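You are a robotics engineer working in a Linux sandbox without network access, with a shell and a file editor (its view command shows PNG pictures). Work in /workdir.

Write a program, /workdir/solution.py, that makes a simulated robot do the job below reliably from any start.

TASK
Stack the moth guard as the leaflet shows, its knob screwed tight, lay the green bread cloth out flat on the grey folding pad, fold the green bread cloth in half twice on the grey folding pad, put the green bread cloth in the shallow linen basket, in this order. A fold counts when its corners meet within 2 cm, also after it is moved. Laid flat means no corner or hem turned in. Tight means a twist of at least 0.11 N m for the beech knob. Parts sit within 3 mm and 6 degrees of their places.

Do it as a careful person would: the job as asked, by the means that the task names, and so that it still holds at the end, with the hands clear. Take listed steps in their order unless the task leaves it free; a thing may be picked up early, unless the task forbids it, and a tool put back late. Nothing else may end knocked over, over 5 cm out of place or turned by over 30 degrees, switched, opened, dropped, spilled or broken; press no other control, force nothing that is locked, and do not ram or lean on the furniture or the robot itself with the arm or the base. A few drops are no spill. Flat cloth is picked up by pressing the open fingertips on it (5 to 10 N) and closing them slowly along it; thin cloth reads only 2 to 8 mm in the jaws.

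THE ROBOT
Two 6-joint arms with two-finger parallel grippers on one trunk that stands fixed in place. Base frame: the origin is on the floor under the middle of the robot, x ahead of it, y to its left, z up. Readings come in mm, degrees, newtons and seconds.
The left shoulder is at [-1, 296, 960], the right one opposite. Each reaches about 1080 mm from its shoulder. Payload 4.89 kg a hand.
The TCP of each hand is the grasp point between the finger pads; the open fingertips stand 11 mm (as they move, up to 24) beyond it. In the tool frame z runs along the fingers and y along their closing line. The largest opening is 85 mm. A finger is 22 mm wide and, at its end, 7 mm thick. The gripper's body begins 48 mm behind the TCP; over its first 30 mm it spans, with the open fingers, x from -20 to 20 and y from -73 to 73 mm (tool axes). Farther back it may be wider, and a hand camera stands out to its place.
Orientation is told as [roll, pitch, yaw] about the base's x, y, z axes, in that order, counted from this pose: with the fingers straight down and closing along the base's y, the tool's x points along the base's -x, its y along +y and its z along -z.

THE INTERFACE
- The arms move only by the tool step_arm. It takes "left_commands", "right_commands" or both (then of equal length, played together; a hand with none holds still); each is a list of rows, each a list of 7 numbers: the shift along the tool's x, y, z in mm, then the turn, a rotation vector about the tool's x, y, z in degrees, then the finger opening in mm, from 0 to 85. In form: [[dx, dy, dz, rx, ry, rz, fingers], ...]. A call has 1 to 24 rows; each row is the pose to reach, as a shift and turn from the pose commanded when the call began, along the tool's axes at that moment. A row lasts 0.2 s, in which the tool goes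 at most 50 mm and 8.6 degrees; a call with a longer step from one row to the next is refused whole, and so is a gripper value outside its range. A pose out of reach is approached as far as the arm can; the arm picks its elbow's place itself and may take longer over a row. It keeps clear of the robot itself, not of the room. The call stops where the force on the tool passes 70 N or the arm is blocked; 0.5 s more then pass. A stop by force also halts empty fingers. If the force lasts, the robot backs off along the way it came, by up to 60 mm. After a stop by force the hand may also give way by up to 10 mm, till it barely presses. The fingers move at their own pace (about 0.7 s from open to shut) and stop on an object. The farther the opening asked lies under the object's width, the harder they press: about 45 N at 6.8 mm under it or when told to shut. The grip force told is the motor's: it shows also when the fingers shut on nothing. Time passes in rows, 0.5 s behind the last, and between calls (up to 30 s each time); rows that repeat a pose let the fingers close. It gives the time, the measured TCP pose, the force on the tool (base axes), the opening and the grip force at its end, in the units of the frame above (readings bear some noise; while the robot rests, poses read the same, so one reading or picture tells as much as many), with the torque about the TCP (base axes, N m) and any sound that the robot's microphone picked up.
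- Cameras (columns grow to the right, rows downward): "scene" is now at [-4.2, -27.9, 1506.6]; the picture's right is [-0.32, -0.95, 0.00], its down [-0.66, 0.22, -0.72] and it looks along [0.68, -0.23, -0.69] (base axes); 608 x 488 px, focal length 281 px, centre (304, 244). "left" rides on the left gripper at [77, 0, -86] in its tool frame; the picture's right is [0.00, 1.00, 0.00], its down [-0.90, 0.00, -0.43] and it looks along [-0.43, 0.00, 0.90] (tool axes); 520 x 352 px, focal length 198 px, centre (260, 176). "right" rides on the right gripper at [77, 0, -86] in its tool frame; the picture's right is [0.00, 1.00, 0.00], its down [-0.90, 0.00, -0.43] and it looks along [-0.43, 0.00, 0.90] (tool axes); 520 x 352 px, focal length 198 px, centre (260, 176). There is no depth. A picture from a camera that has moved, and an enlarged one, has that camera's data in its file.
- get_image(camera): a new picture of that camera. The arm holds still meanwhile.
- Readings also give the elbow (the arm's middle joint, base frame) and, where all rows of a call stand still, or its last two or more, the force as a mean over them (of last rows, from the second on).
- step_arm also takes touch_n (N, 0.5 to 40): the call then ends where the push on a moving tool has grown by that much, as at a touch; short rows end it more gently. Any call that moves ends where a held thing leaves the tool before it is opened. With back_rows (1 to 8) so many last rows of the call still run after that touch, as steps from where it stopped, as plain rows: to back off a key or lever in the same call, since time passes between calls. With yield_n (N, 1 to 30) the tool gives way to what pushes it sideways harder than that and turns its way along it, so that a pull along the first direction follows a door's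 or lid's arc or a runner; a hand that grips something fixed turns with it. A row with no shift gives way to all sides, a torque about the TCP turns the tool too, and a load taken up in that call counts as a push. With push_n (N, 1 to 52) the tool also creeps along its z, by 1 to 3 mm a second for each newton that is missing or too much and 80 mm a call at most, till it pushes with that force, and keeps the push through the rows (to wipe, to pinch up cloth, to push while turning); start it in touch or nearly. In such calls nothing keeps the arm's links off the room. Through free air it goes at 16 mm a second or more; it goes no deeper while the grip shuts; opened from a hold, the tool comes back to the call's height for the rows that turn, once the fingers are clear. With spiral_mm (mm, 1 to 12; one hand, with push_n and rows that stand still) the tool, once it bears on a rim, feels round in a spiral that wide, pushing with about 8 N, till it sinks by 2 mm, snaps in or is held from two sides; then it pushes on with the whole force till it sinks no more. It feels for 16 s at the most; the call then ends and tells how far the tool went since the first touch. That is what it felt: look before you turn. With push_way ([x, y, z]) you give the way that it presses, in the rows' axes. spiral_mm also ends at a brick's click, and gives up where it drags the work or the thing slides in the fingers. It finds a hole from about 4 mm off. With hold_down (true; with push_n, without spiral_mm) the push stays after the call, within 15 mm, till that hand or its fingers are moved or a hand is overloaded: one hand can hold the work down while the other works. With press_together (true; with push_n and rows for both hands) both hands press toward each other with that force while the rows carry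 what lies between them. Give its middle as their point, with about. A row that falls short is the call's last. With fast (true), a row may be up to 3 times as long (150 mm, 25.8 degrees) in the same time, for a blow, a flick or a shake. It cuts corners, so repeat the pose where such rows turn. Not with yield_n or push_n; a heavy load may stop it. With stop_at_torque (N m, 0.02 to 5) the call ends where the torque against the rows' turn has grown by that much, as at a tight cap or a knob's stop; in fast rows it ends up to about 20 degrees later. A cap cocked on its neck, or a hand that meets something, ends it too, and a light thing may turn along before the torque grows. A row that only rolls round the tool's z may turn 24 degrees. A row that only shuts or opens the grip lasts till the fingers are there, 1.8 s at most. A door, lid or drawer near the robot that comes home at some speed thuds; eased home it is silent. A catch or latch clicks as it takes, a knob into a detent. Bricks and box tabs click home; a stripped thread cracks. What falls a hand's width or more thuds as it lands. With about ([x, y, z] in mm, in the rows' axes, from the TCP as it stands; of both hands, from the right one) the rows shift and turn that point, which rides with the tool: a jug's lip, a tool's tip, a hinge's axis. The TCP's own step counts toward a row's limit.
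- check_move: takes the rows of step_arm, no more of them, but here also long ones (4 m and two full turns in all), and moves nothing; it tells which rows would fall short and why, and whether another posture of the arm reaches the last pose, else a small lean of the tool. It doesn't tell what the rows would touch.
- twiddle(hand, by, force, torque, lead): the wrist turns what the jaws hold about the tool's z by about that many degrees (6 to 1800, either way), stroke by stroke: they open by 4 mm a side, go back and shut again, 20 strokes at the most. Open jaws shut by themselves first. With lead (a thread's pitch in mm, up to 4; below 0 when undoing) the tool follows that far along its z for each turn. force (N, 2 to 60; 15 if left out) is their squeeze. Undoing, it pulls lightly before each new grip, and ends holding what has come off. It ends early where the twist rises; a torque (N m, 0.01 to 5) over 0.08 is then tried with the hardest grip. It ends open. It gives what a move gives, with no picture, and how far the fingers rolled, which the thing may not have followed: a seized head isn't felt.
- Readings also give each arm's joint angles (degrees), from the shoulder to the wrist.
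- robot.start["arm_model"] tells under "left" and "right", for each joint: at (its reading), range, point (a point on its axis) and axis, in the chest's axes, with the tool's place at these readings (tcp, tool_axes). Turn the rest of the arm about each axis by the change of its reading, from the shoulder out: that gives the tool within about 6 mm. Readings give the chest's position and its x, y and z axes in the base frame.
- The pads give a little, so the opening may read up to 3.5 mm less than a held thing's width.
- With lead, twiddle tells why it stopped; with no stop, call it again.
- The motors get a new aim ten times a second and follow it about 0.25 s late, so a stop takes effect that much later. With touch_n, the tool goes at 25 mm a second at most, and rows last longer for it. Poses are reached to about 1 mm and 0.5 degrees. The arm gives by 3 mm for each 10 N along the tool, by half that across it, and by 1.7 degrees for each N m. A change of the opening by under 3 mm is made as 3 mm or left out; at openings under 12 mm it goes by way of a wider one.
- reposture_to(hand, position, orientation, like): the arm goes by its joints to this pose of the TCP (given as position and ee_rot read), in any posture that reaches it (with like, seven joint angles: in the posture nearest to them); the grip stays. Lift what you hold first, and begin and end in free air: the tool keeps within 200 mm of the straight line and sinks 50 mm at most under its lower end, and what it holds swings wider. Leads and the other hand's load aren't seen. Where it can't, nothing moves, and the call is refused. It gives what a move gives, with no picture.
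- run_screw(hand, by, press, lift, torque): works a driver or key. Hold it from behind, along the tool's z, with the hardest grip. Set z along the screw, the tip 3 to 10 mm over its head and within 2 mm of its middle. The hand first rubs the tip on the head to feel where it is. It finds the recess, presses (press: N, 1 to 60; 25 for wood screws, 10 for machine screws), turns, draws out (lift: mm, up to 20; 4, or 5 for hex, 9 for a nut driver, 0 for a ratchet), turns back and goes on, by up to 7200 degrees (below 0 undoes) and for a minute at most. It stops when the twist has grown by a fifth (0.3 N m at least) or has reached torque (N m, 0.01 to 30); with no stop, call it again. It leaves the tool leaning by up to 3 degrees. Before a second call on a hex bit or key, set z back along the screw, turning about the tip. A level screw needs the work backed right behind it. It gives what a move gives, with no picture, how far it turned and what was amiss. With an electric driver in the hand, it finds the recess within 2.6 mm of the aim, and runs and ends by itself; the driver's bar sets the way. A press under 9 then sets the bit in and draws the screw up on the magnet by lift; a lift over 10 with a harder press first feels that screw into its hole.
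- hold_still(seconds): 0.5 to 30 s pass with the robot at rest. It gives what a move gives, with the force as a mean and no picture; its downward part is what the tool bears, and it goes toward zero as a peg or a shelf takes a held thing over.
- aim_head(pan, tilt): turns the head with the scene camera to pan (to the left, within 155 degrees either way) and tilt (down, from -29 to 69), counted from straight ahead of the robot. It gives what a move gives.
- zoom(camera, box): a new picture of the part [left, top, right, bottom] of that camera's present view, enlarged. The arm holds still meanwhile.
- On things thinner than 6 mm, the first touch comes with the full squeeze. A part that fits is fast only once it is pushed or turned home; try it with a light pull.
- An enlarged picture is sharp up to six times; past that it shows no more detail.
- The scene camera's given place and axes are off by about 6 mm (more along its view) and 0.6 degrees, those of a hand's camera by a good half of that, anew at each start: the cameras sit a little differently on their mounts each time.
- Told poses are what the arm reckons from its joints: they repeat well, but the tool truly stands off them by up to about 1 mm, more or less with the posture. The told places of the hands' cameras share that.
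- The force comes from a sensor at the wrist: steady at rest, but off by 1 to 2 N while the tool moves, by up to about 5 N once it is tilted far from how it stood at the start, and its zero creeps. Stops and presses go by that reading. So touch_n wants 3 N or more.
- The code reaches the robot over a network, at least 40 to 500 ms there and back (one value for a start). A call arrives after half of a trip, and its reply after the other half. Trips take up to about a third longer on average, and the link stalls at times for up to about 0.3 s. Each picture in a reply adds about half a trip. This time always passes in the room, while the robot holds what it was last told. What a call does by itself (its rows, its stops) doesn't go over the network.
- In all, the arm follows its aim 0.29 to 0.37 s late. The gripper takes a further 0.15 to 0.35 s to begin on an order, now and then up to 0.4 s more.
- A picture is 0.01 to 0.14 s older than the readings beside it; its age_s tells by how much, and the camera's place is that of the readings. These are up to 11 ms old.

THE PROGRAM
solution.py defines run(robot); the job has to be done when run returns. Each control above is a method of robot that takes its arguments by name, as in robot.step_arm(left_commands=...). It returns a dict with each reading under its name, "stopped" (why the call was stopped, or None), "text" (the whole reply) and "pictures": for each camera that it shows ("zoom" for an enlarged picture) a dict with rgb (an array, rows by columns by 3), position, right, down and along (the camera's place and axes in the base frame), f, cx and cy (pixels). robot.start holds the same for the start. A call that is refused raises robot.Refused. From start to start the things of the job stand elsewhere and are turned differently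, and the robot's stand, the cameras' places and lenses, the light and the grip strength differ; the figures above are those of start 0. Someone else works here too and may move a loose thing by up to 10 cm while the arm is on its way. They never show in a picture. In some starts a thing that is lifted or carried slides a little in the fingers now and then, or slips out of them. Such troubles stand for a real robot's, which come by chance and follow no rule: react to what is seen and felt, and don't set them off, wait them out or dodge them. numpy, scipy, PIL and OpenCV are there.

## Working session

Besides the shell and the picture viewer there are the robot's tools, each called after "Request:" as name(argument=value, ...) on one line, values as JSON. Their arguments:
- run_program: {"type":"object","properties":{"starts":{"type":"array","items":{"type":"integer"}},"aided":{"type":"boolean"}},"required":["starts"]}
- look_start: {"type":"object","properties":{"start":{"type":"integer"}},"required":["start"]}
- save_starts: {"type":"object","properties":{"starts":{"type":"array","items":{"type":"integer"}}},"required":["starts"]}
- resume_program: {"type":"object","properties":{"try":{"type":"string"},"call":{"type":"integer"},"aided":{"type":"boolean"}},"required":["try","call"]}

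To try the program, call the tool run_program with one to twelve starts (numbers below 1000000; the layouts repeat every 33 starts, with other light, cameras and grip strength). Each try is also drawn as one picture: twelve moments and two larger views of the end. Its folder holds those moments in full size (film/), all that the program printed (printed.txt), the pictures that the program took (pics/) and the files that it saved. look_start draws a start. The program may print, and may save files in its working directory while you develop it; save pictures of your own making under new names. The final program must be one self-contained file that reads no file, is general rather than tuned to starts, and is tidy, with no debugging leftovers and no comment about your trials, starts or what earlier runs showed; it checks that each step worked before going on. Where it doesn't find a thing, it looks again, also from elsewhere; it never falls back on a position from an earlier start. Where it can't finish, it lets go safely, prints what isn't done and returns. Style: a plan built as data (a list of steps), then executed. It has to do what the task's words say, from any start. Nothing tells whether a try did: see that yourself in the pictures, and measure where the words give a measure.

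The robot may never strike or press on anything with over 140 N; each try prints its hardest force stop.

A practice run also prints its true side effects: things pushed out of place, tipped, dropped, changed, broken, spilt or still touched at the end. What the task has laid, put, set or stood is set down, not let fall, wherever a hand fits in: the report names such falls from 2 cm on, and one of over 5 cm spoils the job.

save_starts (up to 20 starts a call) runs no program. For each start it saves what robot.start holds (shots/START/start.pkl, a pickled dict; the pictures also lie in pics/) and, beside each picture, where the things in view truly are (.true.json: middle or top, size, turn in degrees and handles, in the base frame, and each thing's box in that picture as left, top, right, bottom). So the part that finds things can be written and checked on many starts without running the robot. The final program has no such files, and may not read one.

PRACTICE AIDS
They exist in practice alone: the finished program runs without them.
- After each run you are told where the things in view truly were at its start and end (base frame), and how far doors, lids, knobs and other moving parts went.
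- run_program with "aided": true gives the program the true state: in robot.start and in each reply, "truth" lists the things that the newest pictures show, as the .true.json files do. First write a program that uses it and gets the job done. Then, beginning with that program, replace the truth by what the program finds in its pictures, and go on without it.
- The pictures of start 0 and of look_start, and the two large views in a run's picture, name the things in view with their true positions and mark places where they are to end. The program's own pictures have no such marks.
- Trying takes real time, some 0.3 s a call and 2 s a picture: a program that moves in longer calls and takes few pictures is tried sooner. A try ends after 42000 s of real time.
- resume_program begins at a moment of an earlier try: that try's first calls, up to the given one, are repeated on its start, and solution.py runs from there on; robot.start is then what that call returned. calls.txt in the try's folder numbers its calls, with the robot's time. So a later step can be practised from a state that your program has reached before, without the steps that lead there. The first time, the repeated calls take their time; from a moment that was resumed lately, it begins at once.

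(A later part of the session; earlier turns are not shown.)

```bash
cd /workdir && cat src/g_fold.py src/h_plan.py src/dev.py exp/log.py exp/all.py; cat tools/dev.sh tools/final.sh tools/logs.sh tools/res.sh tools/tops.py tools/lib.py tools/calls.py tools/sub.py
```

```text
class Folder(Spreader):
    """Folds the cloth and puts it away. Its near end is slid over the table's edge, so that the jaws get all layers."""

    OVERHANG = 23.0
    GAP = 4.0
    INSET = 15.0

    def __init__(self, room):
        super().__init__(room)
        self.sizes = {}

    def offer(self, quad, y):
        """Slides the cloth's near end out over the table's edge; gives the width of that end."""
        body, edge = self.body, self.edge
        end = Frame(quad.corners[:2].mean(0), quad.yaw)
        wide = quad.sides[0] > 0.75 * self.side
        across = {h: side * (quad.sides[0] / 2 - 52) for h, side in SIDES.items()} if wide else {"right": 0}
        self.press({h: (end.at(58, a), end.yaw) for h, a in across.items()}, 60 if wide else 85)
        pictures = [body.look(h) for h in across]
        left, right = (near_corner(pictures[-k], quad.corners[k], end.yaw, 1 - 2 * k) for k in (0, 1))
        self.glide(list(across), (left + right) / 2, edge.at(-self.OVERHANG, y), edge.yaw + 90 - bearing(left - right))
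        return norm(left - right)

    def clamp(self, across, layers):
        """Brings the lower fingers up under the overhang and shuts the jaws on it; across maps hands to places."""
        room, body, edge, out = self.room, self.body, self.edge, self.OVERHANG + 14

        def rows(hand, way):
            return [self.lip(hand, edge.at(-x, across[hand], z), opening) for x, z, opening in way]
        under = [(out, -24, 70), (self.OVERHANG, -34, 70), (self.GAP, -34, 70)]
        body.travel({h: room.over(h, *rows(h, [(out, 25, 70)])[0], height=110) + rows(h, under) for h in across})
        rise = [(-20, 60), (-8, 45), (0, 32), (2, 24), (3, 16), (3, 8), (3, 0), (3, 0), (3, 0)]
        body.travel({h: rows(h, [(self.GAP, *stage) for stage in rise]) for h in across})
        self.check_hold(*across)

    def withdraw(self):
        """Opens both hands and draws their lower fingers out from under the hem."""
        ways, back = {}, -self.edge.x
        for hand, side in SIDES.items():
            p, axes = self.body.aim[hand]
            p = p + 13 * side * axes[:, 1]
            ways[hand] = [(p + shift, None, 30) for shift in (0, 0, 0, 40 * back + 6 * UP, 65 * back + 50 * UP)]
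        self.body.travel(ways, pace=14)

    def double(self, quad, y, layers, aside=0.0):
        """Hangs the cloth by its near end, draws its lower half onto the pad and lays the upper half back on that."""
        body, edge, length = self.body, self.edge, quad.sides[1::2].mean() - 3
        width = self.offer(quad, y)
        half = width / 2 - self.INSET

        def move(frame, way, wider=0.0, **options):
            body.travel({h: [self.lip(h, frame.at(x, side * (half + wider), z), 0, frame.yaw) for x, z in way]
                         for h, side in SIDES.items()}, **options)
            self.check_hold(*HANDS)
        self.clamp({h: y + side * half for h, side in SIDES.items()}, layers)
        self.splay = {h: 90 for h in HANDS}
        track = Frame(edge.at(0, y), edge.yaw)
        move(track, [(10, 50)])
        move(track, [(10, 50)], 9, touch_n=3, pace=0.6)
        half = max(half, norm(self.tip("left") - self.tip("right")) / 2 - 1)
        move(track, [(46, length - 40), (36, length + 10), (-39, length + 10), (-39, length - 100)], pace=30)
        hem = 275 - 0.655 * length
        move(track, [(56, length - 105), (190, 0.62 * length), (275, 0.48 * length), (245, 0.38 * length),
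                     (hem + 105, 0.3 * length), (hem + 56, 0.19 * length)], pace=22)
        left, right = (near_corner(body.look(h), track.at(hem, side * width / 2, layers), edge.yaw, side)
                       for h, side in SIDES.items())
        end = Frame(at_height(left + right, 2 * self.room.z) / 2 + aside * edge.y, bearing(left - right) - 90)
        move(end, [(self.OVERHANG + 22, 45), (self.OVERHANG, 14)], pace=18)
        self.withdraw()
        self.room.park("left")

    def misfit(self, quad, layers):
        """About how far the corners of the folded cloth are apart, from how much larger it is than it should be."""
        width, depth = self.sizes[layers]
        if layers == 2 and quad.sides[0] < quad.sides[1]:
            width, depth = depth, width
        excess = np.abs(quad.sides - [width, depth, width, depth])
        halved = np.array([width, depth]) < 0.75 * self.side
        return max(norm(excess.reshape(2, 2).max(0) * (1 + halved)), quad.blunt, quad.ragged)

    def inspect(self, layers, outline=None, failure=Undone):
        quad = Quad(outline or self.overview(), self.edge.yaw)
        if self.misfit(quad, layers) > self.TOLERANCE[layers]:
            raise failure("the corners of the cloth do not meet")
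        return quad

    TOLERANCE = {2: 25, 4: 40}

    def fold_once(self):
        outline = self.overview()
        if not self.is_flat(outline):
            raise Undone("the cloth does not lie flat")
        quad = Quad(outline, self.edge.yaw)
        self.sizes[2] = quad.sides[2] + 2, quad.sides[1::2].mean() / 2 - 1
        self.double(quad, -15, 1, aside=-3)
        self.inspect(2)

    def fold_again(self):
        edge, quad = self.edge, self.inspect(2)
        if quad.sides[0] > quad.sides[1]:
            self.press({"right": (quad.middle, quad.yaw)}, 85)
            self.glide(["right"], quad.middle, edge.at(quad.sides[0] / 2 + 18, 40), edge.yaw + 93 - quad.yaw)
            quad = self.inspect(2)
        self.sizes[4] = quad.sides[::2].mean() + 2, quad.sides[1::2].mean() / 2 - 2
        self.double(quad, 72, 2)
        self.inspect(4)

    def stow(self):
        """Carries the folded cloth by the middle of its open end and lays it on the basket's floor."""
        room, body, edge = self.room, self.body, self.edge
        room.find_basket()
        quad = self.inspect(4)
        if edge.local(quad.middle)[1] < -room.pad.half:
            raise Undone("the cloth has left the pad")
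        self.offer(quad, 0)
        self.clamp({"right": 0}, 4)
        way = [self.lip("right", edge.at(x, 0, z), lean=lean) for x, z, lean in ((10, 60, 40), (65, 170, 15), (85, 260, 10))]
        body.travel({"right": way + [self.lip("right", room.basket.at(0, -20, 270), lean=10)]}, pace=24)
        room.see_basket(body.look("right"))
        floor, near = Frame(at_height(room.basket.centre, room.z + 5), room.basket.yaw), 40 - quad.sides[1] / 2
        way = [(90, 230, 25), (60, 165, 25), (-10, 105, 18), (near, 45, 20), (near, 15, 22)]
        body.travel({"right": [self.lip("right", floor.at(x, 0, z), 0, floor.yaw, lean) for x, z, lean in way]}, pace=22)
        self.check_hold("right")
        p, axes = body.aim["right"]
        body.travel({"right": [(p - t * (70 * axes[:, 2] + 10 * floor.x), None, 26) for t in (0, 0, 0, 1)]}, pace=12)
        picture = room.view("right", floor.centre, 400, 190)
        room.see_basket(picture)
        quad = self.inspect(4, Outline(picture, floor.at(0, 0, 4)))
        if np.abs(room.basket.local(quad.corners)).max() > room.basket.half:
            raise Undone("the cloth lies over the basket's rim")
        room.park(*HANDS)


# ---------------------------------------------------------------- the plan

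LEAFLET = [RING, CAPSULE, RING, CAPSULE, RING, CAPSULE, RING]
Step = namedtuple("Step", "goal action let_go tries")


def make_plan(room):
    guard, cloth = Guard(room, LEAFLET), Folder(room)
    rest = partial(room.park, *HANDS)
    return [
        Step("measure the hand cameras", room.calibrate, rest, 2),
        Step("find the pad and the basket", room.survey, rest, 3),
        *(Step(f"stack part {number}, a {kind.name}", partial(guard.thread, kind), guard.let_go, 6)
          for number, kind in enumerate(LEAFLET, 1)),
        Step("screw the knob tight", guard.screw_knob, guard.let_go, 6),
        Step("find the table's edge", cloth.feel_edge, cloth.let_go, 3),
        Step("lay the cloth out flat", cloth.flatten, cloth.let_go, 12),
        Step("fold the cloth in half", cloth.fold_once, cloth.let_go, 10),
        Step("fold the cloth in half again", cloth.fold_again, cloth.let_go, 7),
        Step("put the cloth in the basket", cloth.stow, cloth.let_go, 5),
    ]


def execute(plan):
    """Does the steps in order, going back when an earlier result is lost; gives the steps that are not done."""
    misses, index = [0] * len(plan), 0
    while index < len(plan):
        step = plan[index]
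        try:
            step.action()
            index += 1
        except Miss as miss:
            print(f"Could not {step.goal}: {miss}.")
            for _ in range(3):
                with suppress(Miss):
                    step.let_go()
                    break
            misses[index] += 1
            spent = misses[index] >= step.tries
            index -= isinstance(miss, Undone)
            if spent:
                break
    return plan[index:]


def run(robot):
    left = execute(make_plan(Room(Body(robot))))
    print("Not done: " + "; ".join(step.goal for step in left) if left else "The job is done.")

# ---- dev helpers
import time as _time, json as _json
_T0=_time.time()
def _fmt(x):
    if isinstance(x,(np.ndarray,list,tuple)):
        try: return str(np.round(np.array(x,float),1).tolist()).replace(' ','').replace('.0,',',').replace('.0]',']')
        except Exception: return str(x)
    if isinstance(x,(float,np.floating)): return f"{x:.2f}"
    return str(x)
def say(*a):
    with open('log.txt','a') as f: f.write(f"[{_time.time()-_T0:4.0f}|{_N[0]}|{_N[1]:.0f}s] "+' '.join(_fmt(x) for x in a)+'\n')
_N=[0,0.0]
_call=Body.call
def _logged(self,name,**kw):
    r=_call(self,name,**kw)
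    _N[0]+=1; _N[1]=self.state.get('time_s',0)
    rec={'n':_N[0],'name':name,'opt':{k:v for k,v in kw.items() if 'commands' not in k}}
    rec.update({k:v for k,v in r.items() if k not in('pictures','text')})
    with open('calls.jsonl','a') as f: f.write(_json.dumps(rec,default=lambda o:np.asarray(o).tolist())+'\n')
    for t in {t['name'] for t in r.get('truth') or []}: _SEEN[t]=[x for x in r['truth'] if x['name']==t]
    for k,p in r['pictures'].items():
        nm=f"p{_N[0]:03d}_{kw.get('camera',k)[0]}{'z' if k=='zoom' else ''}"
        cv2.imwrite(nm+'.png',np.ascontiguousarray(p['rgb'][...,::-1]))
        meta={a:b for a,b in p.items() if a!='rgb'}; meta['truth']=r.get('truth'); meta['offset']=self.camera_offset.get(kw.get('camera')); meta['hand']=kw.get('camera'); meta['state']={a:b for a,b in self.state.items() if a.startswith(('left_','right_'))}
        _json.dump(meta,open(nm+'.json','w'),default=lambda o:np.asarray(o).tolist())
    if r['stopped'] and 'asked' not in r['stopped']: say('STOP',name,r['stopped'][:150])
    for k,v in r.items():
        if 'out of reach' in k or 'itself' in k: say('SHORT',k[:30],str(v)[:110])
    return r
Body.call=_logged
_SEEN={}
def truth(b,name):
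    t=[t for t in b.state.get('truth',[]) if t['name']==name]
    if t: _SEEN[name]=t
    return t or _SEEN.get(name,[])
def brief(b,h,tag=''):
    s=b.state
    say(tag,h[0],'p',s[h+'_position'],'F',s[h+'_wrist_force'],'w',s[h+'_grip_width'],'gf',s[h+'_grip_force'],[l[:70] for l in s['text'].split('\n') if not l.startswith(('left_','right_','chest','head','time_s','left joints','right joints','taken','stopped in','stops so'))])
def cloth(b,tag=''):
    for t in truth(b,'green bread cloth'):
        c=np.array(t['own_corners'])
        say(tag,'open',t['lies_open'],'top',t['top_z'],c,'sides',[int(norm(c[i]-c[(i+1)%4])) for i in range(4)])
        return c
def zoom_at(b,cam,ref,p,half):
    c=ref.pixel(p); h=ref.f*half/((np.array(p)-ref.position)@ref.axes[2]); asp=ref.size[0]/ref.size[1]
    box=[c[0]-h*asp,c[1]-h,c[0]+h*asp,c[1]+h]
    box=[float(np.clip(v,0,ref.size[i%2])) for i,v in enumerate(box)]
    return Picture(b.call('zoom',camera=cam,box=box)['pictures']['zoom'])
def true_pad(b):
    f=truth(b,'moth guard foot')[0]; z0=f['foot_top_z'][0]-8.5
    p=truth(b,'grey folding pad')
    if p: return np.array(p[0]['top']),p[0]['yaw']+90
    t=truth(b,'moth guard board')[0]; yaw=t['yaw']+90
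    return at_height(np.array(t['centre'])+heading(yaw)*45-heading(yaw+90)*346,z0),yaw
_init=Body.__init__
def _init2(self,robot):
    for h in HANDS:
        if h not in robot.start['pictures']: robot.start['pictures'][h]=robot.get_image(camera=h)['pictures'][h]
    _init(self,robot)
Body.__init__=_init2
# ---- dev logging round the real program
import os as _os, traceback as _tb
_START=int(_os.getcwd().split('start')[-1]) if 'start' in _os.getcwd() else -1
print=lambda *a:say('##',*[str(x)[:140] for x in a])
_G={}
def _wrapm(cls,name,after):
    f=getattr(cls,name)
    def g(self,*a,**k):
        r=f(self,*a,**k)
        try: after(self,r,*a)
        except Miss: raise
        except Exception as e: say('logerr',name,repr(e)[:60]) if 'truth' in _G['room'].body.state else None
        return r
    setattr(cls,name,g)
def _near(b,name,p):
    t=truth(b,name)
    return min(t,key=lambda t:norm((np.array(t.get('centre',t.get('top')))-p)[:2])) if t else None
def _cl(self,r,kind,c):
    t=_near(self.body,kind.name,c); e=None if r[0] is None else (r[0]-t['centre'])[:2]
    if e is None or norm(e)>2.5 or t['tilt']>2 or r[1] is not None: say('look',kind.name[-4:],e,'tilt',t['tilt'],r[1])
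def _rod(self,r,*a):
    t=truth(self.body,'moth guard foot')[0]; say('.rod',(self.rod-t['centre'])[:2],'tip',self.tip-t['foot_top_z'][1],'tilt',t['tilt'])
def _scan(self,r,*a): say('.scan',a,self.rod[:2],' '.join(f"{p.kind.name[-4]}{p.score:.2f}" for p in self.loose))
_wrapm(Guard,'close_look',_cl); _wrapm(Guard,'sight_rod',_rod); _wrapm(Guard,'scan',_scan)
_wrapm(Guard,'grasp',lambda s,r,k,*a:say('.grasp',r[2]-s.room.z,s.body.width('left')-2*k.radius*s.scale))
_wrapm(Guard,'thread',lambda s,r,k:say('.top',len(s.stacked),s.top-s.base,s.scale))
def _knob(s,r):
    b=s.body; zoom_at(b,'scene',b.scene,at_height(s.rod,s.top-70),150); say('GUARD done')
    k,f=truth(b,'beech knob')[0],truth(b,'moth guard foot')[0]; say('knob',k['foot_top_z'][0]-f['foot_top_z'][1],np.array(k['centre'])-f['centre'])
_wrapm(Guard,'screw_knob',_knob)
def _room(s,r,b): _G['room']=s; b.scene=Picture(b.robot.start['pictures']['scene']) if 'scene' in b.robot.start['pictures'] else b.look('scene')
_wrapm(Room,'__init__',_room)
def _sv(s,r): say('.offset',*s.body.camera_offset.values()); say('.grey folding pad',s.pad.centre); say('.PAD',s.pad.yaw); say('.basket',s.basket.centre)
_wrapm(Room,'survey',_sv); _wrapm(Room,'sweep',lambda s,r,*a:say('.SWEEP'))
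_wrapm(Room,'see_basket',lambda s,r,*a:say('.see_basket',r,s.basket.centre,s.basket.yaw,s.basket.half,s.basket.score))
_wrapm(Cloth,'feel_edge',lambda s,r:(_G.update(C=s),say('.edge',s.room.pad.local(s.edge.centre),s.edge.yaw-s.room.pad.yaw,s.room.pad.half)))
def T3(C):
    c=np.array(truth(C.body,'green bread cloth')[0]['own_corners']); return np.c_[C.edge.local(c),c[:,2]-C.room.z]
def snap(s,tag,z=250):
    zoom_at(s.body,'scene',s.body.scene,s.room.pad.at(-40,0,z),330)
    t=truth(s.body,'green bread cloth')
    if not t: return say(tag)
    t=t[0]; c=np.array(t['own_corners'])
    say(tag,*[f"{h[0]}{np.argmin(np.linalg.norm(c-s.tip(h),axis=1))}/{np.linalg.norm(c-s.tip(h),axis=1).min():.0f}" for h in HANDS if s.body.opening[h]==0])
_wrapm(Spreader,'take_lowest',lambda s,r,*a:snap(s,f'took {r:.0f}',350))
_wrapm(Spreader,'stretch',lambda s,r,*a:snap(s,f'str {r:.0f}',250))
def _q(q): return (q.sides.round(),'sk%.0f bl%.0f rg%.0f'%(q.skew,q.blunt,q.ragged))
def _fl(s,r,o):
    q=Quad(o,s.edge.yaw); t=truth(s.body,'green bread cloth')
    say('FLAT' if r else 'open',t[0]['lies_open'] if t else '',*((*_q(q),q.hemmed,int(T3(s)[:,2].max()) if t else '') if o.area>90000 else ()))
_wrapm(Spreader,'is_flat',_fl)
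def _mf(s,r,q,n):
    say('FOLD',n,'est %.0f'%r,*_q(q))
    c=T3(s); d=np.linalg.norm(c[:,None]-c,axis=-1)[np.triu_indices(4,1)]
    say('   true',np.sort(d)[:2].round() if n==2 else round(d.max()),(c-c.mean(0)*(n==4))[:,:2].round())
_wrapm(Folder,'misfit',_mf)
_wrapm(Folder,'clamp',lambda s,r,a,n:say('.clamp',n,[s.body.width(h) for h in a]))
_nc=near_corner
def near_corner(p,guess,yaw,side):
    r=_nc(p,guess,yaw,side); C=_G['C']
    if truth(C.body,'green bread cloth'):
        d=T3(C)[:,:2]-C.edge.local(r); say('.corner',side,(C.edge.local(r)-C.edge.local(guess)).round(),d[(np.linalg.norm(d,axis=1)<40)&(T3(C)[:,2]<30)].round())
    return r
_run=run
def run(robot):
    try: _run(robot)
    except Exception: say('CRASH',_tb.format_exc()[-700:])
_LIMIT=5400
_c2=Body.call
def _timed(self,name,**k):
    if _time.time()-_T0>_LIMIT: raise RuntimeError('time')
    return _c2(self,name,**k)
Body.call=_timed
def _run(robot):
    room=Room(Body(robot)); plan=make_plan(room)
    for part in ([s._replace(tries=3) for s in plan[:10]],plan[10:]):
        try: say('LEFT',[s.goal[:12] for s in execute(part)][:1])
        except RuntimeError: say('TIME'); return
        except Exception: say('CRASH',_tb.format_exc()[-500:].replace('\n',' ')[-330:]); plan[3].let_go()
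#!/bin/bash
cd /workdir; tools/mk.sh src/a_base.py src/c_see.py src/d_outline.py src/b_room.py src/e_guard.py src/f_cloth.py src/g_fold.py src/h_plan.py src/dev.py exp/log.py "$@"; date
#!/bin/bash
cd /workdir; tools/mk.sh src/a_base.py src/c_see.py src/d_outline.py src/b_room.py src/e_guard.py src/f_cloth.py src/g_fold.py src/h_plan.py; date
#!/bin/bash
# logs.sh NNN [pattern] : short logs (lines with a leading dot are detail; pattern selects instead)
cd /workdir; r=$1; date
for d in runs/${r}*; do echo "== ${d##*start} $(tail -1 $d/log.txt | cut -d']' -f1)"; if [ -n "$2" ]; then grep -E "$2" $d/log.txt; else grep -v "\] \.\|STOP" $d/log.txt; fi | sed 's/^\[ *[0-9]*|\([0-9]*\)|[0-9]*s\]/\1/; s/Could not //; s/the //g' | cut -c1-150 | paste -sd'|'; done
#!/bin/bash
# res.sh rundir exp/X.py : dev build with the room of an earlier try
cd /workdir; python3 - $1 <<'P' > exp/_room.py
import sys,re
L=open(f'runs/{sys.argv[1]}/log.txt').read()
g=lambda p:re.search(p,L).group(1)
print("_R=dict(off=[%s],pad=%s,yaw=%s,basket=%s)"%(g(r'offset (.*)').replace(' ',','),g(r'grey folding pad (\[.*?\])'),g(r'PAD (\S+)'),g(r'basket (\[.*?\])')))
print('''def setup(robot):
    b=Body(robot); room=Room(b); b.camera_offset=dict(zip(HANDS,np.array(_R['off'],float)))
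    def sq(c,yaw,half):
        q=Square.__new__(Square); q.centre=np.array(c,float); q.yaw=yaw; q.half=half; q.x,q.y=heading(yaw),heading(yaw+90); return q
    room.pad=pad=sq(_R['pad'],_R['yaw'],220); room.z=pad.centre[2]; room.basket=sq(_R['basket'],0,130)
    say('offset',*b.camera_offset.values()); say('grey folding pad',pad.centre); say('PAD',pad.yaw); say('basket',room.basket.centre)
    f=truth(b,'moth guard foot'); c=f[0]['centre'] if f else room.pad.at(-45,275)
    room.posts['guard']=[(*c[:2],room.z+25,35),(*c[:2],room.z+175,26)]
    b.scene=b.look('scene')
    for h in HANDS:
        if b.width(h)<12: b.opening[h]=0
    return b,room''')
P
tools/dev.sh exp/_room.py "${@:2}"
import sys; sys.path.insert(0,'/workdir/tools')
from lib import *
g=load('a_base.py','c_see.py','d_outline.py'); globals().update(g)
# tops.py cols scale files...
ims=[]
fs=[]
for a in sys.argv[3:]:
    if os.path.isdir(a):
        fs+=[f"{a}/p{int(l.split('|')[1]):03d}_rz.png" for l in open(a+'/log.txt') if 'SWEEP' in l]
    else: fs.append(a)
for f in fs:
    d=os.path.dirname(f); n=int(os.path.basename(f)[1:4]); p=[pic(g,f'{d}/p{k:03d}_rz.png') for k in (n-2,n)]
    import re
    c=np.array(eval(re.search(r'grey folding pad (\[.*?\])',open(d+'/log.txt').read()).group(1)))
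    o=Outline(p,c+[0,0,5]); im=o.plan.rgb.copy()
    P=lambda q:tuple(np.rint(q-o.plan.origin).astype(int).tolist())
    if o.area>3000:
        for q,h in list(zip(o.rim,o.hem))[::2]: cv2.circle(im,P(q),1,(255,0,0) if h>0.035 else (0,0,255),-1)
        for k in o.corners: cv2.circle(im,P(k.tip),9,(255,255,0),2)
    im=np.ascontiguousarray(im.transpose(1,0,2)[::-1,::-1][60:-60,60:-60])
    ims.append(label(cv2.resize(im,None,fx=float(sys.argv[2]),fy=float(sys.argv[2]),interpolation=cv2.INTER_AREA),d.split('start')[1]+' '+os.path.basename(f)[1:4]))
tile(ims,int(sys.argv[1]))
import json,glob,os,sys,pickle
import numpy as np, cv2
def load(*parts):
    g={}
    for p in parts: exec(compile(open('/workdir/src/'+p).read(),p,'exec'),g)
    return g
def pic(g,f):
    m=json.load(open(f[:-4]+'.json')); m['rgb']=cv2.imread(f)[...,::-1]
    p=g['Picture'](m); p.meta=m
    if m.get('offset') is not None:
        st=m['state']; h=m['hand']; ax=g['Rotation'].from_euler('xyz',st[h+'_ee_rot'],degrees=True).as_matrix()@g['FINGERS_DOWN']
        p.position=p.position+ax@m['offset']; p.hide_hand(np.array(st[h+'_position']),ax,st[h+'_grip_width'])
    return p
def tile(ims,cols,out='/workdir/view/a.png',scale=1):
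    ims=[i if i.ndim==3 else np.dstack([i]*3) for i in ims]
    h=max(i.shape[0] for i in ims); w=max(i.shape[1] for i in ims)
    ims=[np.pad(i,((0,h-i.shape[0]),(0,w-i.shape[1]),(0,0))) for i in ims]
    while len(ims)%cols: ims.append(ims[0]*0)
    im=np.vstack([np.hstack(ims[i:i+cols]) for i in range(0,len(ims),cols)]).astype(np.uint8)
    if scale!=1: im=cv2.resize(im,None,fx=scale,fy=scale,interpolation=cv2.INTER_AREA)
    cv2.imwrite(out,im[...,::-1])
def label(im,t,y=14):
    cv2.putText(im,t,(3,y),0,0.45,(0,0,0),3); cv2.putText(im,t,(3,y),0,0.45,(255,255,0),1); return im
def things(s):
    T={}
    for c in ['scene','left','right']:
        for x in json.load(open(f'/workdir/shots/{s%33}/pics/000_{c}.true.json'))['things']:
            T[(x['name'],tuple(x.get('centre',x.get('top'))))]=x
    o={}
    for k,x in T.items(): o.setdefault(k[0],[]).append(x)
    return o
import sys,json
d=sys.argv[1]; lo=int(sys.argv[2]) if len(sys.argv)>2 else 0; hi=int(sys.argv[3]) if len(sys.argv)>3 else 9999
for l in open(d+'/calls.jsonl'):
    r=json.loads(l)
    if not lo<=r['n']<=hi: continue
    ex={k[:110]:str(v)[:160] for k,v in r.items() if not k.startswith(('left_','right_','chest','head','time_s','left joints','right joints','taken','truth','opt','name','stopped')) and k!='n' and 'times;' not in k}
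    if len(sys.argv)<=2 and not ex: continue
    print(r['n'],r['name'],r.get('time_s'),r['opt'] if r['name']!='zoom' else '',ex or '',r.get('stopped') or '',*[f"{h[0]}:{r[h+'_position']} {r[h+'_ee_rot']} F{r[h+'_wrist_force']} w{r[h+'_grip_width']} g{r[h+'_grip_force']}".replace(', ',',') for h in('left','right') if h+'_position' in r and len(sys.argv)>2 and (len(sys.argv)<5 or sys.argv[4]==h[0])])
def sub(f,a,b):
    f='/workdir/'+f; s=open(f).read(); assert s.count(a)==1,(f,a,s.count(a)); open(f,'w').write(s.replace(a,b))
def cut(f,a,b,new):
    f='/workdir/'+f; s=open(f).read(); i=s.index(a); j=s.index(b,i+1) if b else len(s); open(f,'w').write(s[:i]+new+s[j:])
```

```bash
cd /workdir && cat src/e_guard.py
```

```text
# ---------------------------------------------------------------- the moth guard

Kind = namedtuple("Kind", "name colour radius height")
FOOT = Kind("foot", "dark", 32.4, 14.7)
RING = Kind("cedar ring", "red", 24.1, 13.1)
CAPSULE = Kind("lavender capsule", "purple", 20.1, 21.0)
KNOB = Kind("beech knob", None, 14.2, 23.5)
Part = namedtuple("Part", "kind centre score")


class Guard:
    """Builds the moth guard with the left hand. The kinds give proportions; the scale is measured."""

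    LEAN = 50
    BOARD = 9.0
    PITCH = 1.0
    TWIST = 0.18

    def __init__(self, room, order):
        self.room, self.body = room, room.body
        self.length = FOOT.height + sum(kind.height for kind in order) + 0.4 * KNOB.height
        self.scale = None
        self.rod = self.base = self.top = None
        self.stacked, self.loose, self.spots = [], [], []
        self.capped = False

    @property
    def tip(self):
        return self.base + self.scale * self.length

    def circles(self, picture, kind, near, within, cell, slack=0.08):
        scales = (0.88, 1.24) if self.scale is None else (self.scale * (1 - slack), self.scale * (1 + slack))
        return round_things(picture, near, within, cell, [kind.radius * s for s in scales], kind.colour)

    def scan(self, shift=(0, 0)):
        """Looks over the table beside the pad for the rod and the loose parts."""
        room = self.room
        middle = room.pad.at(shift[0] - 40, room.pad.half + 125 + shift[1], self.BOARD + 11)
        picture = room.view("left", middle, 420, 235)
        if self.scale is None:
            sizes = [radius / kind.radius for kind in (RING, CAPSULE)
                     for score, _, radius in self.circles(picture, kind, middle, 240, 1.0) if score > 0.55]
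            if not sizes:
                raise Miss("the parts of the moth guard are not in sight")
            self.scale = float(np.median(sizes))
            self.base = room.z + self.BOARD
            self.top = self.base + self.scale * FOOT.height
        if shift == (0, 0) or self.rod is None:
            self.find_stack(picture, middle)
        self.loose = []
        for kind in (RING, CAPSULE, KNOB):
            for score, centre, _ in self.circles(picture, kind, middle, 290, 1.4):
                taken = any(norm(centre - other.centre) < self.scale * other.kind.radius + 12 for other in self.loose)
                behind = room.pad.local(centre)[0] > room.pad.half - 40 and room.pad.local(centre)[1] < 330
                if score > (0.36 if kind is KNOB else 0.45) and not (taken or behind or self.on_stack(picture, centre)):
                    self.loose.append(Part(kind, centre, score))
        self.list_posts()

    def find_stack(self, picture, middle):
        """The rod stands where the foot and the topmost part are seen one above the other."""
        seen = self.circles(picture, FOOT, at_height(middle, self.base + 11), 250, 1.4)
        if self.stacked:
            seen += self.circles(picture, self.stacked[-1], at_height(middle, self.top - 3), 250, 1.4, 0.04)
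            seen += [(0.3, self.rod, 0)]
        totals = [sum(score for score, other, _ in seen if norm((other - centre)[:2]) < 9) for _, centre, _ in seen]
        if max(totals, default=0) < 0.5:
            raise Miss("the foot of the moth guard is not in sight")
        self.rod = at_height(seen[np.argmax(totals)][1], 0)

    def on_stack(self, picture, centre):
        sight = (centre - picture.position) / (centre - picture.position)[2]
        return any(norm((centre + (z - centre[2]) * sight - self.rod)[:2]) < 31 * self.scale
                   for z in np.linspace(self.base, self.top, 12))

    def list_posts(self, without=None):
        self.room.posts["guard"] = [(*self.rod[:2], self.base + FOOT.height * self.scale, FOOT.radius * self.scale),
                                    (*self.rod[:2], self.top, RING.radius * self.scale), (*self.rod[:2], self.tip, 5)]
        self.room.posts["parts"] = [
            (*part.centre[:2], self.room.z + self.BOARD + part.kind.height * self.scale, part.kind.radius * self.scale)
            for part in self.loose if part.score > 0.45 and (without is None or norm((part.centre - without)[:2]) > 20)]

    def search(self, kind):
        """Yields places where a loose part of a kind seems to lie, looking farther round as needed."""
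        for shift in ((0, 0), (-40, -300), (60, 40), (-60, 200), (-40, -480)):
            self.scan(shift)
            found = [part for part in self.loose if part.kind is kind]
            if kind is not KNOB:
                middle = np.mean([part.centre for part in self.loose if part.score > 0.45] + [self.rod], 0)
                found.sort(key=lambda part: norm((part.centre - middle)[:2]) if not self.stacked else part.centre[0])
                found.sort(key=lambda part: part.score < 0.58)
            yield from (part.centre for part in found[:3])

    def grip_pose(self, kind, bottom, yaw, lean, rise):
        """The pose at which the lowest corners of the pads are beside a part's axis, so far above its bottom."""
        axes = tool_axes(yaw, lean)
        corner = np.array([11 * np.sign(lean), 0, finger_length(2 * kind.radius * self.scale)])
        inset = 11 * np.clip(1 - abs(lean) / 45, 0, 1) * np.sign(lean) * heading(yaw)
        return bottom + rise * UP - axes @ corner - inset, axes

    def easiest(self, kind, bottoms, options, ignore=()):
        """Of some (yaw, lean), the one that reaches a part at all the given places best."""
        def merit(option):
            poses = [self.grip_pose(kind, bottom, *option, 2) for bottom in bottoms]
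            above = [(at_height(p, self.room.z + 225), axes) for p, axes in poses]
            ease = self.room.ease("left", poses + above, 2 * kind.radius * self.scale + 14, ignore)
            return min(ease, 7) - self.room.twist("left", poses[0]) / 120 - abs(option[1]) / 40 + random.random()
        return max(options, key=merit)

    def close_look(self, kind, centre):
        """The middle of a part's underside, and the way uphill if it lies across the board's edge."""
        height, radius = kind.height * self.scale, kind.radius * self.scale
        near = at_height(centre, self.room.z + self.BOARD + (0.6 * height if kind is KNOB else height - 2))
        picture = self.body.look("left", near, radius + 26)
        found = self.circles(picture, kind, near, 20, 0.5, 0.11)
        if not found or found[0][0] < (0.3 if kind is KNOB else 0.45):
            return None, None
        plan = Plan(picture, at_height(found[0][1], self.room.z + self.BOARD), radius + 20)
        offsets = plan.xy - found[0][1][:2]
        apart = np.linalg.norm(offsets, axis=-1)
        band = plan.seen & (apart > radius + 8) & (apart < radius + 20)
        for other in self.room.posts["parts"] + self.room.posts["guard"][:1]:
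            band &= np.linalg.norm(plan.xy - other[:2], axis=-1) > other[3] + 12
        yellow = blurred(tint(plan.rgb, "yellow"), 1.5)
        pale, deep = np.percentile(yellow[band], (15, 90))
        board = band & (yellow > (pale + deep) / 2)
        tilted = deep - pale > 0.13 and board.sum() < 0.58 * band.sum()
        return at_height(found[0][1], plan.z), bearing(offsets[board].mean(0)) if tilted else None

    def grasp(self, kind, bottom, yaw, lean, rise, feel=True):
        """Lowers the open fingers round a part, feeling for what it lies on, and shuts them; gives that height."""
        body, width = self.body, 2 * kind.radius * self.scale
        p, axes = self.grip_pose(kind, bottom, yaw, lean, 0)
        body.go("left", p + (kind.height * self.scale + 12) * UP, axes, width + 14)
        if feel:
            body.travel({"left": [(p + 5 * UP, None, None)] + [(p - z * UP, None, None) for z in range(-3, 18, 2)]},
                        touch_n=3)
            spread = (finger_length(width) - finger_length(width + 14)) * math.cos(math.radians(lean))
            felt = body.pose("left")[0][2] - p[2] + spread
            if felt > 4.5:
                raise Miss(f"a finger came down on something beside the {kind.name}")
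            p, bottom = p + felt * UP, bottom + felt * UP
        if body.go("left", p + rise * UP, axes, touch_n=None if feel else 4)["stopped"]:
            raise Miss(f"a finger came down on the {kind.name}")
        body.go("left", opening=0)
        if not 0.72 * width < body.width("left") < width + 5:
            raise Miss(f"the {kind.name} is not in the jaws")
        return bottom

    def free_spot(self, near):
        """A level, free spot that the hand reaches with its fingers straight down."""
        spots = self.spots + [self.room.pad.at(x, y) for x in (-175, -120, -60, 0) for y in (175, 120, 60, 0)]
        return max(spots, key=lambda s: min(25, self.room.ease(
            "left", [(s + z * UP, tool_axes(yaw)) for yaw in (-30, 60) for z in (24, 225)], 85)) - norm(s - near) / 100)

    def shift(self, kind, bottom, yaws):
        """Puts a part down on a free spot."""
        room, body, spot = self.room, self.body, self.free_spot(bottom)
        yaw, lean = self.easiest(kind, [bottom, spot], [(y, a) for y in yaws for a in (0, 15, -15, 28, -30, -45)])
        rise = 0.3 * kind.height * self.scale - 2
        p, axes = self.grip_pose(kind, bottom, yaw, lean, rise)
        room.hop("left", p + 50 * UP, axes)
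        self.grasp(kind, bottom, yaw, lean, rise, feel=False)
        p = self.grip_pose(kind, spot, yaw, lean, rise)[0]
        room.hop("left", p + 22 * UP, axes)
        body.go("left", p - 8 * UP, touch_n=3, pace=2)
        body.go("left", opening=body.width("left") + 16)
        return spot

    def fetch(self, kind):
        """Brings the hand over a loose part that lies level; gives its place and the hand's yaw and lean."""
        leaning = [(yaw, -self.LEAN) for yaw in range(50, 250, 5)]
        for centre in self.search(kind):
            self.list_posts(without=centre)
            bottom = at_height(centre, self.room.z + self.BOARD)
            for moved in (False, True):
                yaw, lean = self.easiest(kind, [bottom], leaning)
                self.room.hop("left", *self.grip_pose(kind, bottom, yaw, lean, 60), 85)
                bottom, uphill = self.close_look(kind, bottom)
                if bottom is None:
                    break
                if uphill is None or moved:
                    return bottom, yaw, lean
                bottom = self.shift(kind, bottom, [uphill + turned for turned in (-12, 0, 12, 168, 180, 192)])
            if kind is not KNOB:
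                break
        raise Miss(f"no loose {kind.name} is where it was looked for")

    def sight_rod(self, poses):
        """Measures the rod's place from some poses of the hand."""
        pictures = []
        for p, axes in poses:
            self.room.hop("left", self.body.reach["left"].nearest(p, axes), axes, height=0 if pictures else 225)
            pictures.append(self.body.look("left", at_height(self.rod, self.tip - 10), 32))
        if self.capped:
            face = at_height(self.rod, self.top + 0.8 * KNOB.height * self.scale)
            seen = [circle[1] for picture in pictures for circle in self.circles(picture, KNOB, face, 14, 0.4)[:1]]
            if len(seen) < 2:
                raise Miss("the knob is not where it was")
            self.rod = at_height(np.mean(seen, 0), 0)
            return
        heights = max(self.top + 2, self.tip - 45), max(self.top + 7, self.tip - 5)
        rod, plainness = upright_rod(pictures, self.rod, heights, 3.0 * self.scale)
        if plainness < 0.12:
            raise Miss("the rod is not where it was")
        self.rod = rod

    def thread(self, kind):
        """Takes a ring or capsule and carries it down the rod to its seat."""
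        room, body = self.room, self.body
        bottom, yaw, lean = self.fetch(kind)
        rise = 0.5 * kind.height * self.scale - 5
        bottom = self.grasp(kind, bottom, yaw, lean, rise)
        self.spots.append(bottom)
        if not self.stacked:
            self.scale = (body.width("left") + 1.6) / (2 * kind.radius)
        height = kind.height * self.scale
        yaw, _ = self.easiest(kind, [at_height(self.rod, self.top)], [(y, lean) for y in range(50, 250, 5)], ["guard"])
        p, axes = self.grip_pose(kind, at_height(self.rod, self.tip + 14), yaw, lean, rise)
        self.sight_rod([(p + 50 * heading(yaw) + side * heading(yaw + 90), axes) for side in (38, -38)])
        for _ in range(3):
            p = self.grip_pose(kind, at_height(self.rod, self.tip), yaw, lean, rise)[0]
            face = at_height(self.rod, self.tip + height - 1.5) + body.pose("left")[0] - p
            found = self.circles(body.look("left", face, 36), kind, face, 14, 0.4)
            if not found or found[0][0] < 0.3:
                raise Miss(f"the {kind.name} has turned in the jaws")
            p = p + face - found[0][1]
            body.travel({"left": [(p + 14 * UP, axes, None), (p + 7 * UP, None, None)]})
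            depth = self.tip - self.top
            downs = [*np.arange(-5, 8, 2.0), *np.linspace(9, depth - 6, 5), *np.arange(depth - 4, depth + 13, 2.0)]
            body.travel({"left": [(p - down * UP, None, None) for down in downs]}, touch_n=4)
            if p[2] - body.pose("left")[0][2] > 10:
                break
            body.go("left", p + 14 * UP)
            self.sight_rod([(p + 14 * UP + 50 * heading(yaw) + side * heading(yaw + 90), axes) for side in (30, -45)])
        else:
            raise Miss(f"the {kind.name} does not go onto the rod")
        if p[2] - body.pose("left")[0][2] < depth - 5:
            body.go("left", p - (depth + 10) * UP, touch_n=12, yield_n=2, pace=6)
        seat = self.tip - p[2] + body.pose("left")[0][2]
        if abs(seat - self.top) > 6:
            raise Miss(f"the {kind.name} has not come to rest on the stack")
        body.go("left", opening=2 * RING.radius * self.scale + 16)
        self.stacked.append(kind)
        self.top = seat + height
        self.list_posts()
        body.go("left", body.aim["left"][0] + 22 * UP + 25 * heading(yaw))

    def hold_foot(self):
        """The right hand takes hold of the foot, so that it does not turn along with the knob."""
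        room, body = self.room, self.body

        def pose(yaw, back=0):
            p, axes = self.grip_pose(FOOT, at_height(self.rod, self.base) - 6 * heading(yaw), yaw, 49, 2.5)
            return p + back * (UP - heading(yaw)), axes
        yaw = max(range(-30, 91, 5), key=lambda y: min(
            15, room.ease("right", [pose(y), pose(y, 50)], 85, ["guard"])) - abs(y - 45) / 20)
        room.hop("right", *pose(yaw, 55), 85)
        if body.go("right", pose(yaw)[0], touch_n=4, pace=10)["stopped"]:
            if norm(body.pose("right")[0] - pose(yaw)[0]) > 6:
                raise Miss("the right hand met something on its way to the foot")
            body.go("right", pose(yaw)[0] + 3 * UP)
        body.go("right", opening=0)
        if abs(body.width("right") - 2 * FOOT.radius * self.scale) > 9:
            raise Miss("the foot is not in the right hand's jaws")

    def roll(self, degrees, pitch=0.0, opening=None, **options):
        """Turns the left hand about its upright axis; with an opening, it lets go for the turn and shuts after it."""
        p, axes = self.body.aim["left"]
        angles = np.linspace(0, degrees, math.ceil(abs(degrees) / 23) + 1)
        rows = [(p + angle / 360 * pitch * UP, turn(UP, angle) @ axes, opening or 0) for angle in angles]
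        return self.body.play({"left": rows + [(*rows[-1][:2], 0)] if opening else rows[1:]}, **options)

    def set_knob(self):
        """Centres the knob in the jaws by two grips across each other and sets it on the rod."""
        room, body = self.room, self.body
        bottom = self.fetch(KNOB)[0]
        rise, width = 0.25 * KNOB.height * self.scale, 2 * KNOB.radius * self.scale
        yaw = bearing(self.rod - body.reach["left"].base) + 75
        if room.ease("left", [(bottom + z * UP, tool_axes(y)) for y in (yaw, yaw + 90) for z in (24, 225)], 50) < 8:
            bottom = self.shift(KNOB, bottom, range(-180, 180, 15))
        room.hop("left", *self.grip_pose(KNOB, bottom, yaw + 90, 0, 50))
        self.grasp(KNOB, bottom, yaw + 90, 0, rise)
        self.roll(-90, opening=width + 18)
        if abs(body.width("left") - width) > 3:
            raise Miss("the knob is not upright in the jaws")
        p = self.over_rod()
        body.go("left", p - 24 * UP)
        if not body.go("left", p - 42 * UP, touch_n=4, pace=1)["stopped"]:
            raise Miss("the knob has missed the rod")

    def over_rod(self):
        """With the foot held by the right hand, gives the left hand's place for a knob 40 mm above its seat."""
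        yaw = bearing(self.rod - self.body.reach["left"].base) + 75
        p = self.grip_pose(KNOB, at_height(self.rod, self.top + 40), yaw, 0, 0.25 * KNOB.height * self.scale)[0]
        self.sight_rod([(p, tool_axes(yaw + turned)) for turned in (80, 0)])
        self.hold_foot()
        self.sight_rod([(p, tool_axes(yaw + turned)) for turned in (0, 80)])
        return at_height(self.rod, p[2])

    def screw_knob(self):
        """Runs the knob down the thread, tightens it and feels that it sits on the stack."""
        body, width = self.body, 2 * KNOB.radius * self.scale
        if self.capped:
            self.scan()
            body.go("left", self.over_rod() - 36 * UP)
            body.go("left", opening=0)
        else:
            self.set_knob()
        lowest = self.grip_pose(KNOB, at_height(self.rod, self.top), 0, 0, 3.5)[0][2]
        for _ in range(18):
            p = body.aim["left"][0]
            stroke = max(10, 165 + body.state["left_joint angles"][6])
            if self.roll(-stroke, self.PITCH * (p[2] > lowest), stop_at_torque=0.07)["stopped"]:
                reply = body.call("twiddle", hand="left", by=240, torque=self.TWIST, lead=self.PITCH)
                body.aim["left"], body.opening["left"] = body.pose("left"), body.width("left")
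                if "torque asked" in (reply["stopped"] or ""):
                    break
                body.go("left", p, tool_axes(body.state["left_ee_rot"][2]))
            self.roll(165 - body.state["left_joint angles"][6], opening=width + 9)
            self.capped = abs(body.width("left") - width) < 3
            if not self.capped:
                raise Miss("the knob has come off the rod")
        else:
            raise Miss("the knob does not get tight")
        self.capped = True
        crown = at_height(self.rod, self.top + KNOB.height * self.scale + finger_length(0))
        body.travel({"left": [(crown + 12 * UP, None, None), (None, None, 0)]})
        body.go("left", crown - 6 * UP, touch_n=3, pace=1.5)
        if abs(body.pose("left")[0][2] - crown[2]) > 4.5:
            raise Miss("the knob does not sit on the stack")
        self.top = self.tip + 0.6 * KNOB.height * self.scale
        self.loose = []
        self.list_posts()
        self.let_go()

    def let_go(self):
        """Sets down what the left hand holds, frees the foot and takes both hands away."""
        room, body = self.room, self.body
        p, axes = body.aim["left"]
        holding = body.opening["left"] == 0 and body.width("left") > 8
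        if holding and self.capped:
            body.go("left", opening=body.width("left") + 16)
        body.go("left", body.reach["left"].nearest(at_height(p, max(p[2], room.z + 225)), axes))
        p, facing = body.aim["right"]
        if p[2] < room.z + 100:
            body.travel({"right": [(None, None, 85), (p + 12 * UP - 70 * facing[:, 2], None, None)]}, pace=14)
        room.park("right")
        if holding and not self.capped:
            spot = self.free_spot(body.aim["left"][0]) - 20 * axes[:, 2]
            room.hop("left", spot + 50 * UP, axes)
            body.go("left", spot - 10 * UP, touch_n=3, pace=3)
            body.go("left", opening=min(85, body.width("left") + 16))
        room.park("left")
```

```bash
cd /workdir && cat src/c_see.py; ls runs/032_start330 | grep -v '^p[0-9]'; cat runs/032_start332/printed.txt | head
```

```text
# ---------------------------------------------------------------- seeing

PAD_EDGE_BIAS = np.array([-0.3, 0.0, -1.4])


def log_colours(rgb, blur=0.7):
    """Brightness, green over red and green over blue, all as logarithms."""
    logs = np.log(cv2.GaussianBlur(rgb.astype(np.float32), (0, 0), blur) + 6)
    return logs.mean(-1), logs[..., 1] - logs[..., 0], logs[..., 1] - logs[..., 2]


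def disc(radius):
    return cv2.getStructuringElement(cv2.MORPH_ELLIPSE, (2 * int(radius) + 1,) * 2)


def opened(mask, radius):
    return cv2.morphologyEx(mask.astype(np.uint8), cv2.MORPH_OPEN, disc(radius)) > 0


def closed(mask, radius):
    return cv2.morphologyEx(mask.astype(np.uint8), cv2.MORPH_CLOSE, disc(radius)) > 0


def largest(mask):
    labels, count = ndimage.label(mask)
    return labels == 1 + np.argmax(np.bincount(labels.ravel())[1:]) if count else mask


def sample(image, pixels):
    return ndimage.map_coordinates(image, [pixels[..., 1], pixels[..., 0]], order=1, mode="nearest")


def left_of(v):
    return np.stack([-v[..., 1], v[..., 0]], -1)


def blurred(image, sigma):
    return cv2.GaussianBlur(np.asarray(image, np.float32), (0, 0), sigma)


def slopes(image, sigma):
    """The steps of an image along its columns and rows, scaled so that an edge gives its height."""
    down, across = np.gradient(blurred(image, sigma))
    return 2.5 * sigma * across, 2.5 * sigma * down


def tint(rgb, name):
    """How strongly each pixel has a colour."""
    light, over_red, over_blue = log_colours(rgb)
    return {"red": -over_red + 0.6 * np.minimum(over_blue, 0), "purple": -over_blue - 0.4 * np.maximum(over_red, 0),
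            "yellow": over_blue - over_red / 2, "brown": over_blue / 2 - over_red, "dark": -light,
            "green": np.minimum(over_red + 0.45 * over_blue, 2 * over_blue + 0.45 * over_red + 0.1),
            "slate": -np.log(blurred(rgb.max(-1), 0.7) + 6)}[name]


class Plan:
    """One or several pictures redrawn on a level plane; columns run along x, rows along y."""

    def __init__(self, pictures, centre, half, cell=1.0):
        self.origin, self.z, self.cell = np.array(centre[:2], float) - half, centre[2], cell
        steps = np.arange(0, 2 * half + cell / 2, cell)
        self.xy = np.stack(np.meshgrid(steps, steps), -1) + self.origin
        colours, weights = [], []
        for picture in pictures if isinstance(pictures, list) else [pictures]:
            pixels = picture.pixel(np.dstack([self.xy, np.full(self.xy.shape[:2], self.z)])).astype(np.float32)
            coarse = 0.4 * cell * picture.f / norm(picture.position - centre)
            rgb = cv2.GaussianBlur(picture.rgb, (0, 0), coarse) if coarse > 0.6 else picture.rgb
            depth = cv2.distanceTransform(np.pad(picture.free, 1).astype(np.uint8), cv2.DIST_L2, 3)[1:-1, 1:-1]
            colours.append(cv2.remap(rgb, pixels, None, cv2.INTER_CUBIC, borderMode=cv2.BORDER_REPLICATE))
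            weights.append(cv2.remap(depth, pixels, None, cv2.INTER_NEAREST)[..., None].astype(float) ** 8 + 1e-3)
        self.rgb = np.rint(sum(c * w for c, w in zip(colours, weights)) / sum(weights)).astype(np.uint8)
        self.seen = sum(weights)[..., 0] > 0.1

    def point(self, row, column):
        return np.array([*(self.origin + self.cell * np.array([column, row])), self.z])


def table_height(pictures, centre, heights):
    """The height of the level plane on which the pictures agree best."""
    scores = []
    for z in heights:
        plans = [Plan(picture, at_height(centre, z), 480, 5.0) for picture in pictures]
        edges = []
        for plan in plans:
            steps = np.dstack([s for channel in log_colours(plan.rgb) for s in slopes(channel, 1.5)])
            inside = ndimage.binary_erosion(plan.seen, iterations=4)[..., None]
            edges.append(inside * steps / (np.linalg.norm(steps, axis=-1, keepdims=True) + 0.15))
        scores.append(sum((a * b).sum() for k, a in enumerate(edges) for b in edges[:k]))
    return float(heights[np.argmax(scores)])


class Square(Frame):
    """A square on the table that has more of a colour than what is round it."""

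    def __init__(self, picture, near, within, sides, colour):
        plan = Plan(picture, near, within + 0.72 * sides[1], 3.0)
        image, size = tint(plan.rgb, colour), len(plan.rgb)
        inside = ndimage.binary_erosion(plan.seen, iterations=3).astype(np.float32)
        allowed = np.linalg.norm(plan.xy - near[:2], axis=-1) < within
        self.score = -1.0
        for yaw in np.arange(-45, 45, 1.0):
            spin = cv2.getRotationMatrix2D(((size - 1) / 2,) * 2, yaw, 1)
            dx, dy = slopes(cv2.warpAffine(image, spin, (size, size), borderMode=cv2.BORDER_REPLICATE), 1.0)
            weight = cv2.warpAffine(inside, spin, (size, size)) / (np.hypot(dx, dy) + 0.15)
            for half in range(int(sides[0] / 6), int(sides[1] / 6) + 1):
                ends, flanks = cv2.blur(dx * weight, (1, 2 * half + 1)), cv2.blur(dy * weight, (2 * half + 1, 1))
                score = (np.roll(ends, half, 1) - np.roll(ends, -half, 1)
                         + np.roll(flanks, half, 0) - np.roll(flanks, -half, 0)) * allowed / 4
                row, column = np.unravel_index(np.argmax(score), score.shape)
                if score[row, column] > self.score:
                    self.score, self.yaw, self.half = float(score[row, column]), yaw, 3.0 * half
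                    self.centre = plan.point(*(cv2.invertAffineTransform(spin) @ [column, row, 1])[::-1])
        super().__init__(self.centre, self.yaw)


def round_things(picture, near, within, cell, radii, colour):
    """Circles on a level plane as (score, centre, radius), the plainest first; any edge counts without a colour."""
    plan = Plan(picture, near, within + radii[1] + 4 * cell, cell)
    inside = ndimage.binary_erosion(plan.seen, iterations=2)
    if colour:
        dx, dy = slopes(tint(plan.rgb, colour), 1.3)
        field, order = -(dx + 1j * dy) / (np.hypot(dx, dy) + 0.1), 1
    else:
        steps = [dx + 1j * dy for dx, dy in (slopes(channel, 1.1) for channel in log_colours(plan.rgb))]
        field, order = sum(s * s for s in steps) / (sum(np.abs(s) ** 2 for s in steps) + 0.07 ** 2), 2
    field = field * inside
    sizes, scores = np.arange(radii[0], radii[1] + 0.01, 0.7 * cell), []
    for radius in sizes / cell:
        span = np.arange(-int(radius) - 2, int(radius) + 3)
        offset = span + 1j * span[:, None]
        rim = np.maximum(0, 1 - np.abs(np.abs(offset) - radius))
        kernel = rim / rim.sum() * np.exp(1j * order * np.angle(offset))
        scores.append(sum(cv2.filter2D(part(field).astype(np.float32), -1, part(kernel).astype(np.float32))
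                          for part in (np.real, np.imag)))
    best, which = np.max(scores, 0), np.argmax(scores, 0)
    peaks = (best == ndimage.maximum_filter(best, int(2.4 * radii[0] / cell) | 1)) & (best > 0.2)
    found = []
    for row, column in np.argwhere(peaks & (np.linalg.norm(plan.xy - near[:2], axis=-1) < within)):
        fine = [(a - c) / (2 * (a - 2 * b + c) - 1e-9)
                for a, b, c in (best[row - 1:row + 2, column], best[row, column - 1:column + 2])]
        found.append((float(best[row, column]), plan.point(row + fine[0], column + fine[1]), sizes[which[row, column]]))
    return sorted(found, key=lambda circle: -circle[0])


def camera_offset(views):
    """How far a hand's camera sits off its told place, in tool axes, from the edges of the dark finger pads."""
    edges = []
    for picture, (p, axes), width in views:
        light, tip = log_colours(picture.rgb)[0], finger_length(width)
        marks = []
        for side in (1, -1):
            y = side * width / 2
            marks += [((x, y, tip), (0, -side, 0)) for x in np.linspace(-10, 10, 12)]
            marks += [((-11, y, tip - back), (0, -side, 0)) for back in np.linspace(2, 22, 12)]
            marks += [((11, y + side * out, tip), (0, 0, 1.3)) for out in np.linspace(0.5, 5, 10)]
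        points, outward = np.array(marks).transpose(1, 0, 2)
        edges.append((picture, light, axes, p + points @ axes.T, outward @ axes.T))
    best = np.zeros(3)
    for span, count in ((14.0, 29), (1.5, 16)):
        steps = np.linspace(-span, span, count)
        offsets = best + np.stack(np.meshgrid(steps, steps, steps), -1).reshape(-1, 3)
        score = 0
        for picture, light, axes, points, outward in edges:
            moved = points - (offsets @ axes.T)[:, None]
            outside, inside = (np.exp(sample(light, picture.pixel(moved + s * outward))) for s in (0.5, -0.5))
            score = score + np.tanh((outside - inside) / 70).reshape(len(offsets), 2, -1).mean(2)
        best = offsets[np.argmax(score.min(1) + score.mean(1))]
    return best + PAD_EDGE_BIAS


def upright_rod(pictures, near, heights, radius):
    """Where a thin upright rod stands, from its two edges in pictures from different sides; and how plain it is."""
    steps = np.arange(-14, 14, 0.2)
    places = np.stack(np.meshgrid(steps, steps), -1) + near[:2]
    across, scores = np.arange(-26, 26, 0.1), []
    for picture in pictures:
        sight = near[:2] - picture.position[:2]
        side = np.r_[left_of(unit(sight)), 0]
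        pixels = picture.pixel(at_height(near, 0) + across[:, None] * side + np.linspace(*heights, 40)[:, None, None] * UP)
        step = np.linalg.norm([slopes(sample(c, pixels), 2.5)[0] for c in log_colours(picture.rgb)], axis=0)
        edge = (step / (step + 0.2)).mean(0)
        reach = places - picture.position[:2]
        scale = norm(sight) / (reach @ unit(sight))
        edges = [np.interp((reach @ side[:2] + s * radius) * scale, across, edge) for s in (1, -1)]
        beyond = [np.interp((reach @ side[:2] + s * (radius + 1.3)) * scale, across, edge) for s in (1, -1)]
        scores.append(0.6 * np.min(edges, 0) + 0.4 * np.mean(edges, 0) - 0.6 * np.max(beyond, 0))
    best = np.unravel_index(np.argmax(np.sum(scores, 0)), places.shape[:2])
    return at_height(places[best], near[2]), min(score[best] for score in scores)
calls.jsonl
calls.txt
film
film.png
log.txt
pics
printed.txt
solution.py
```

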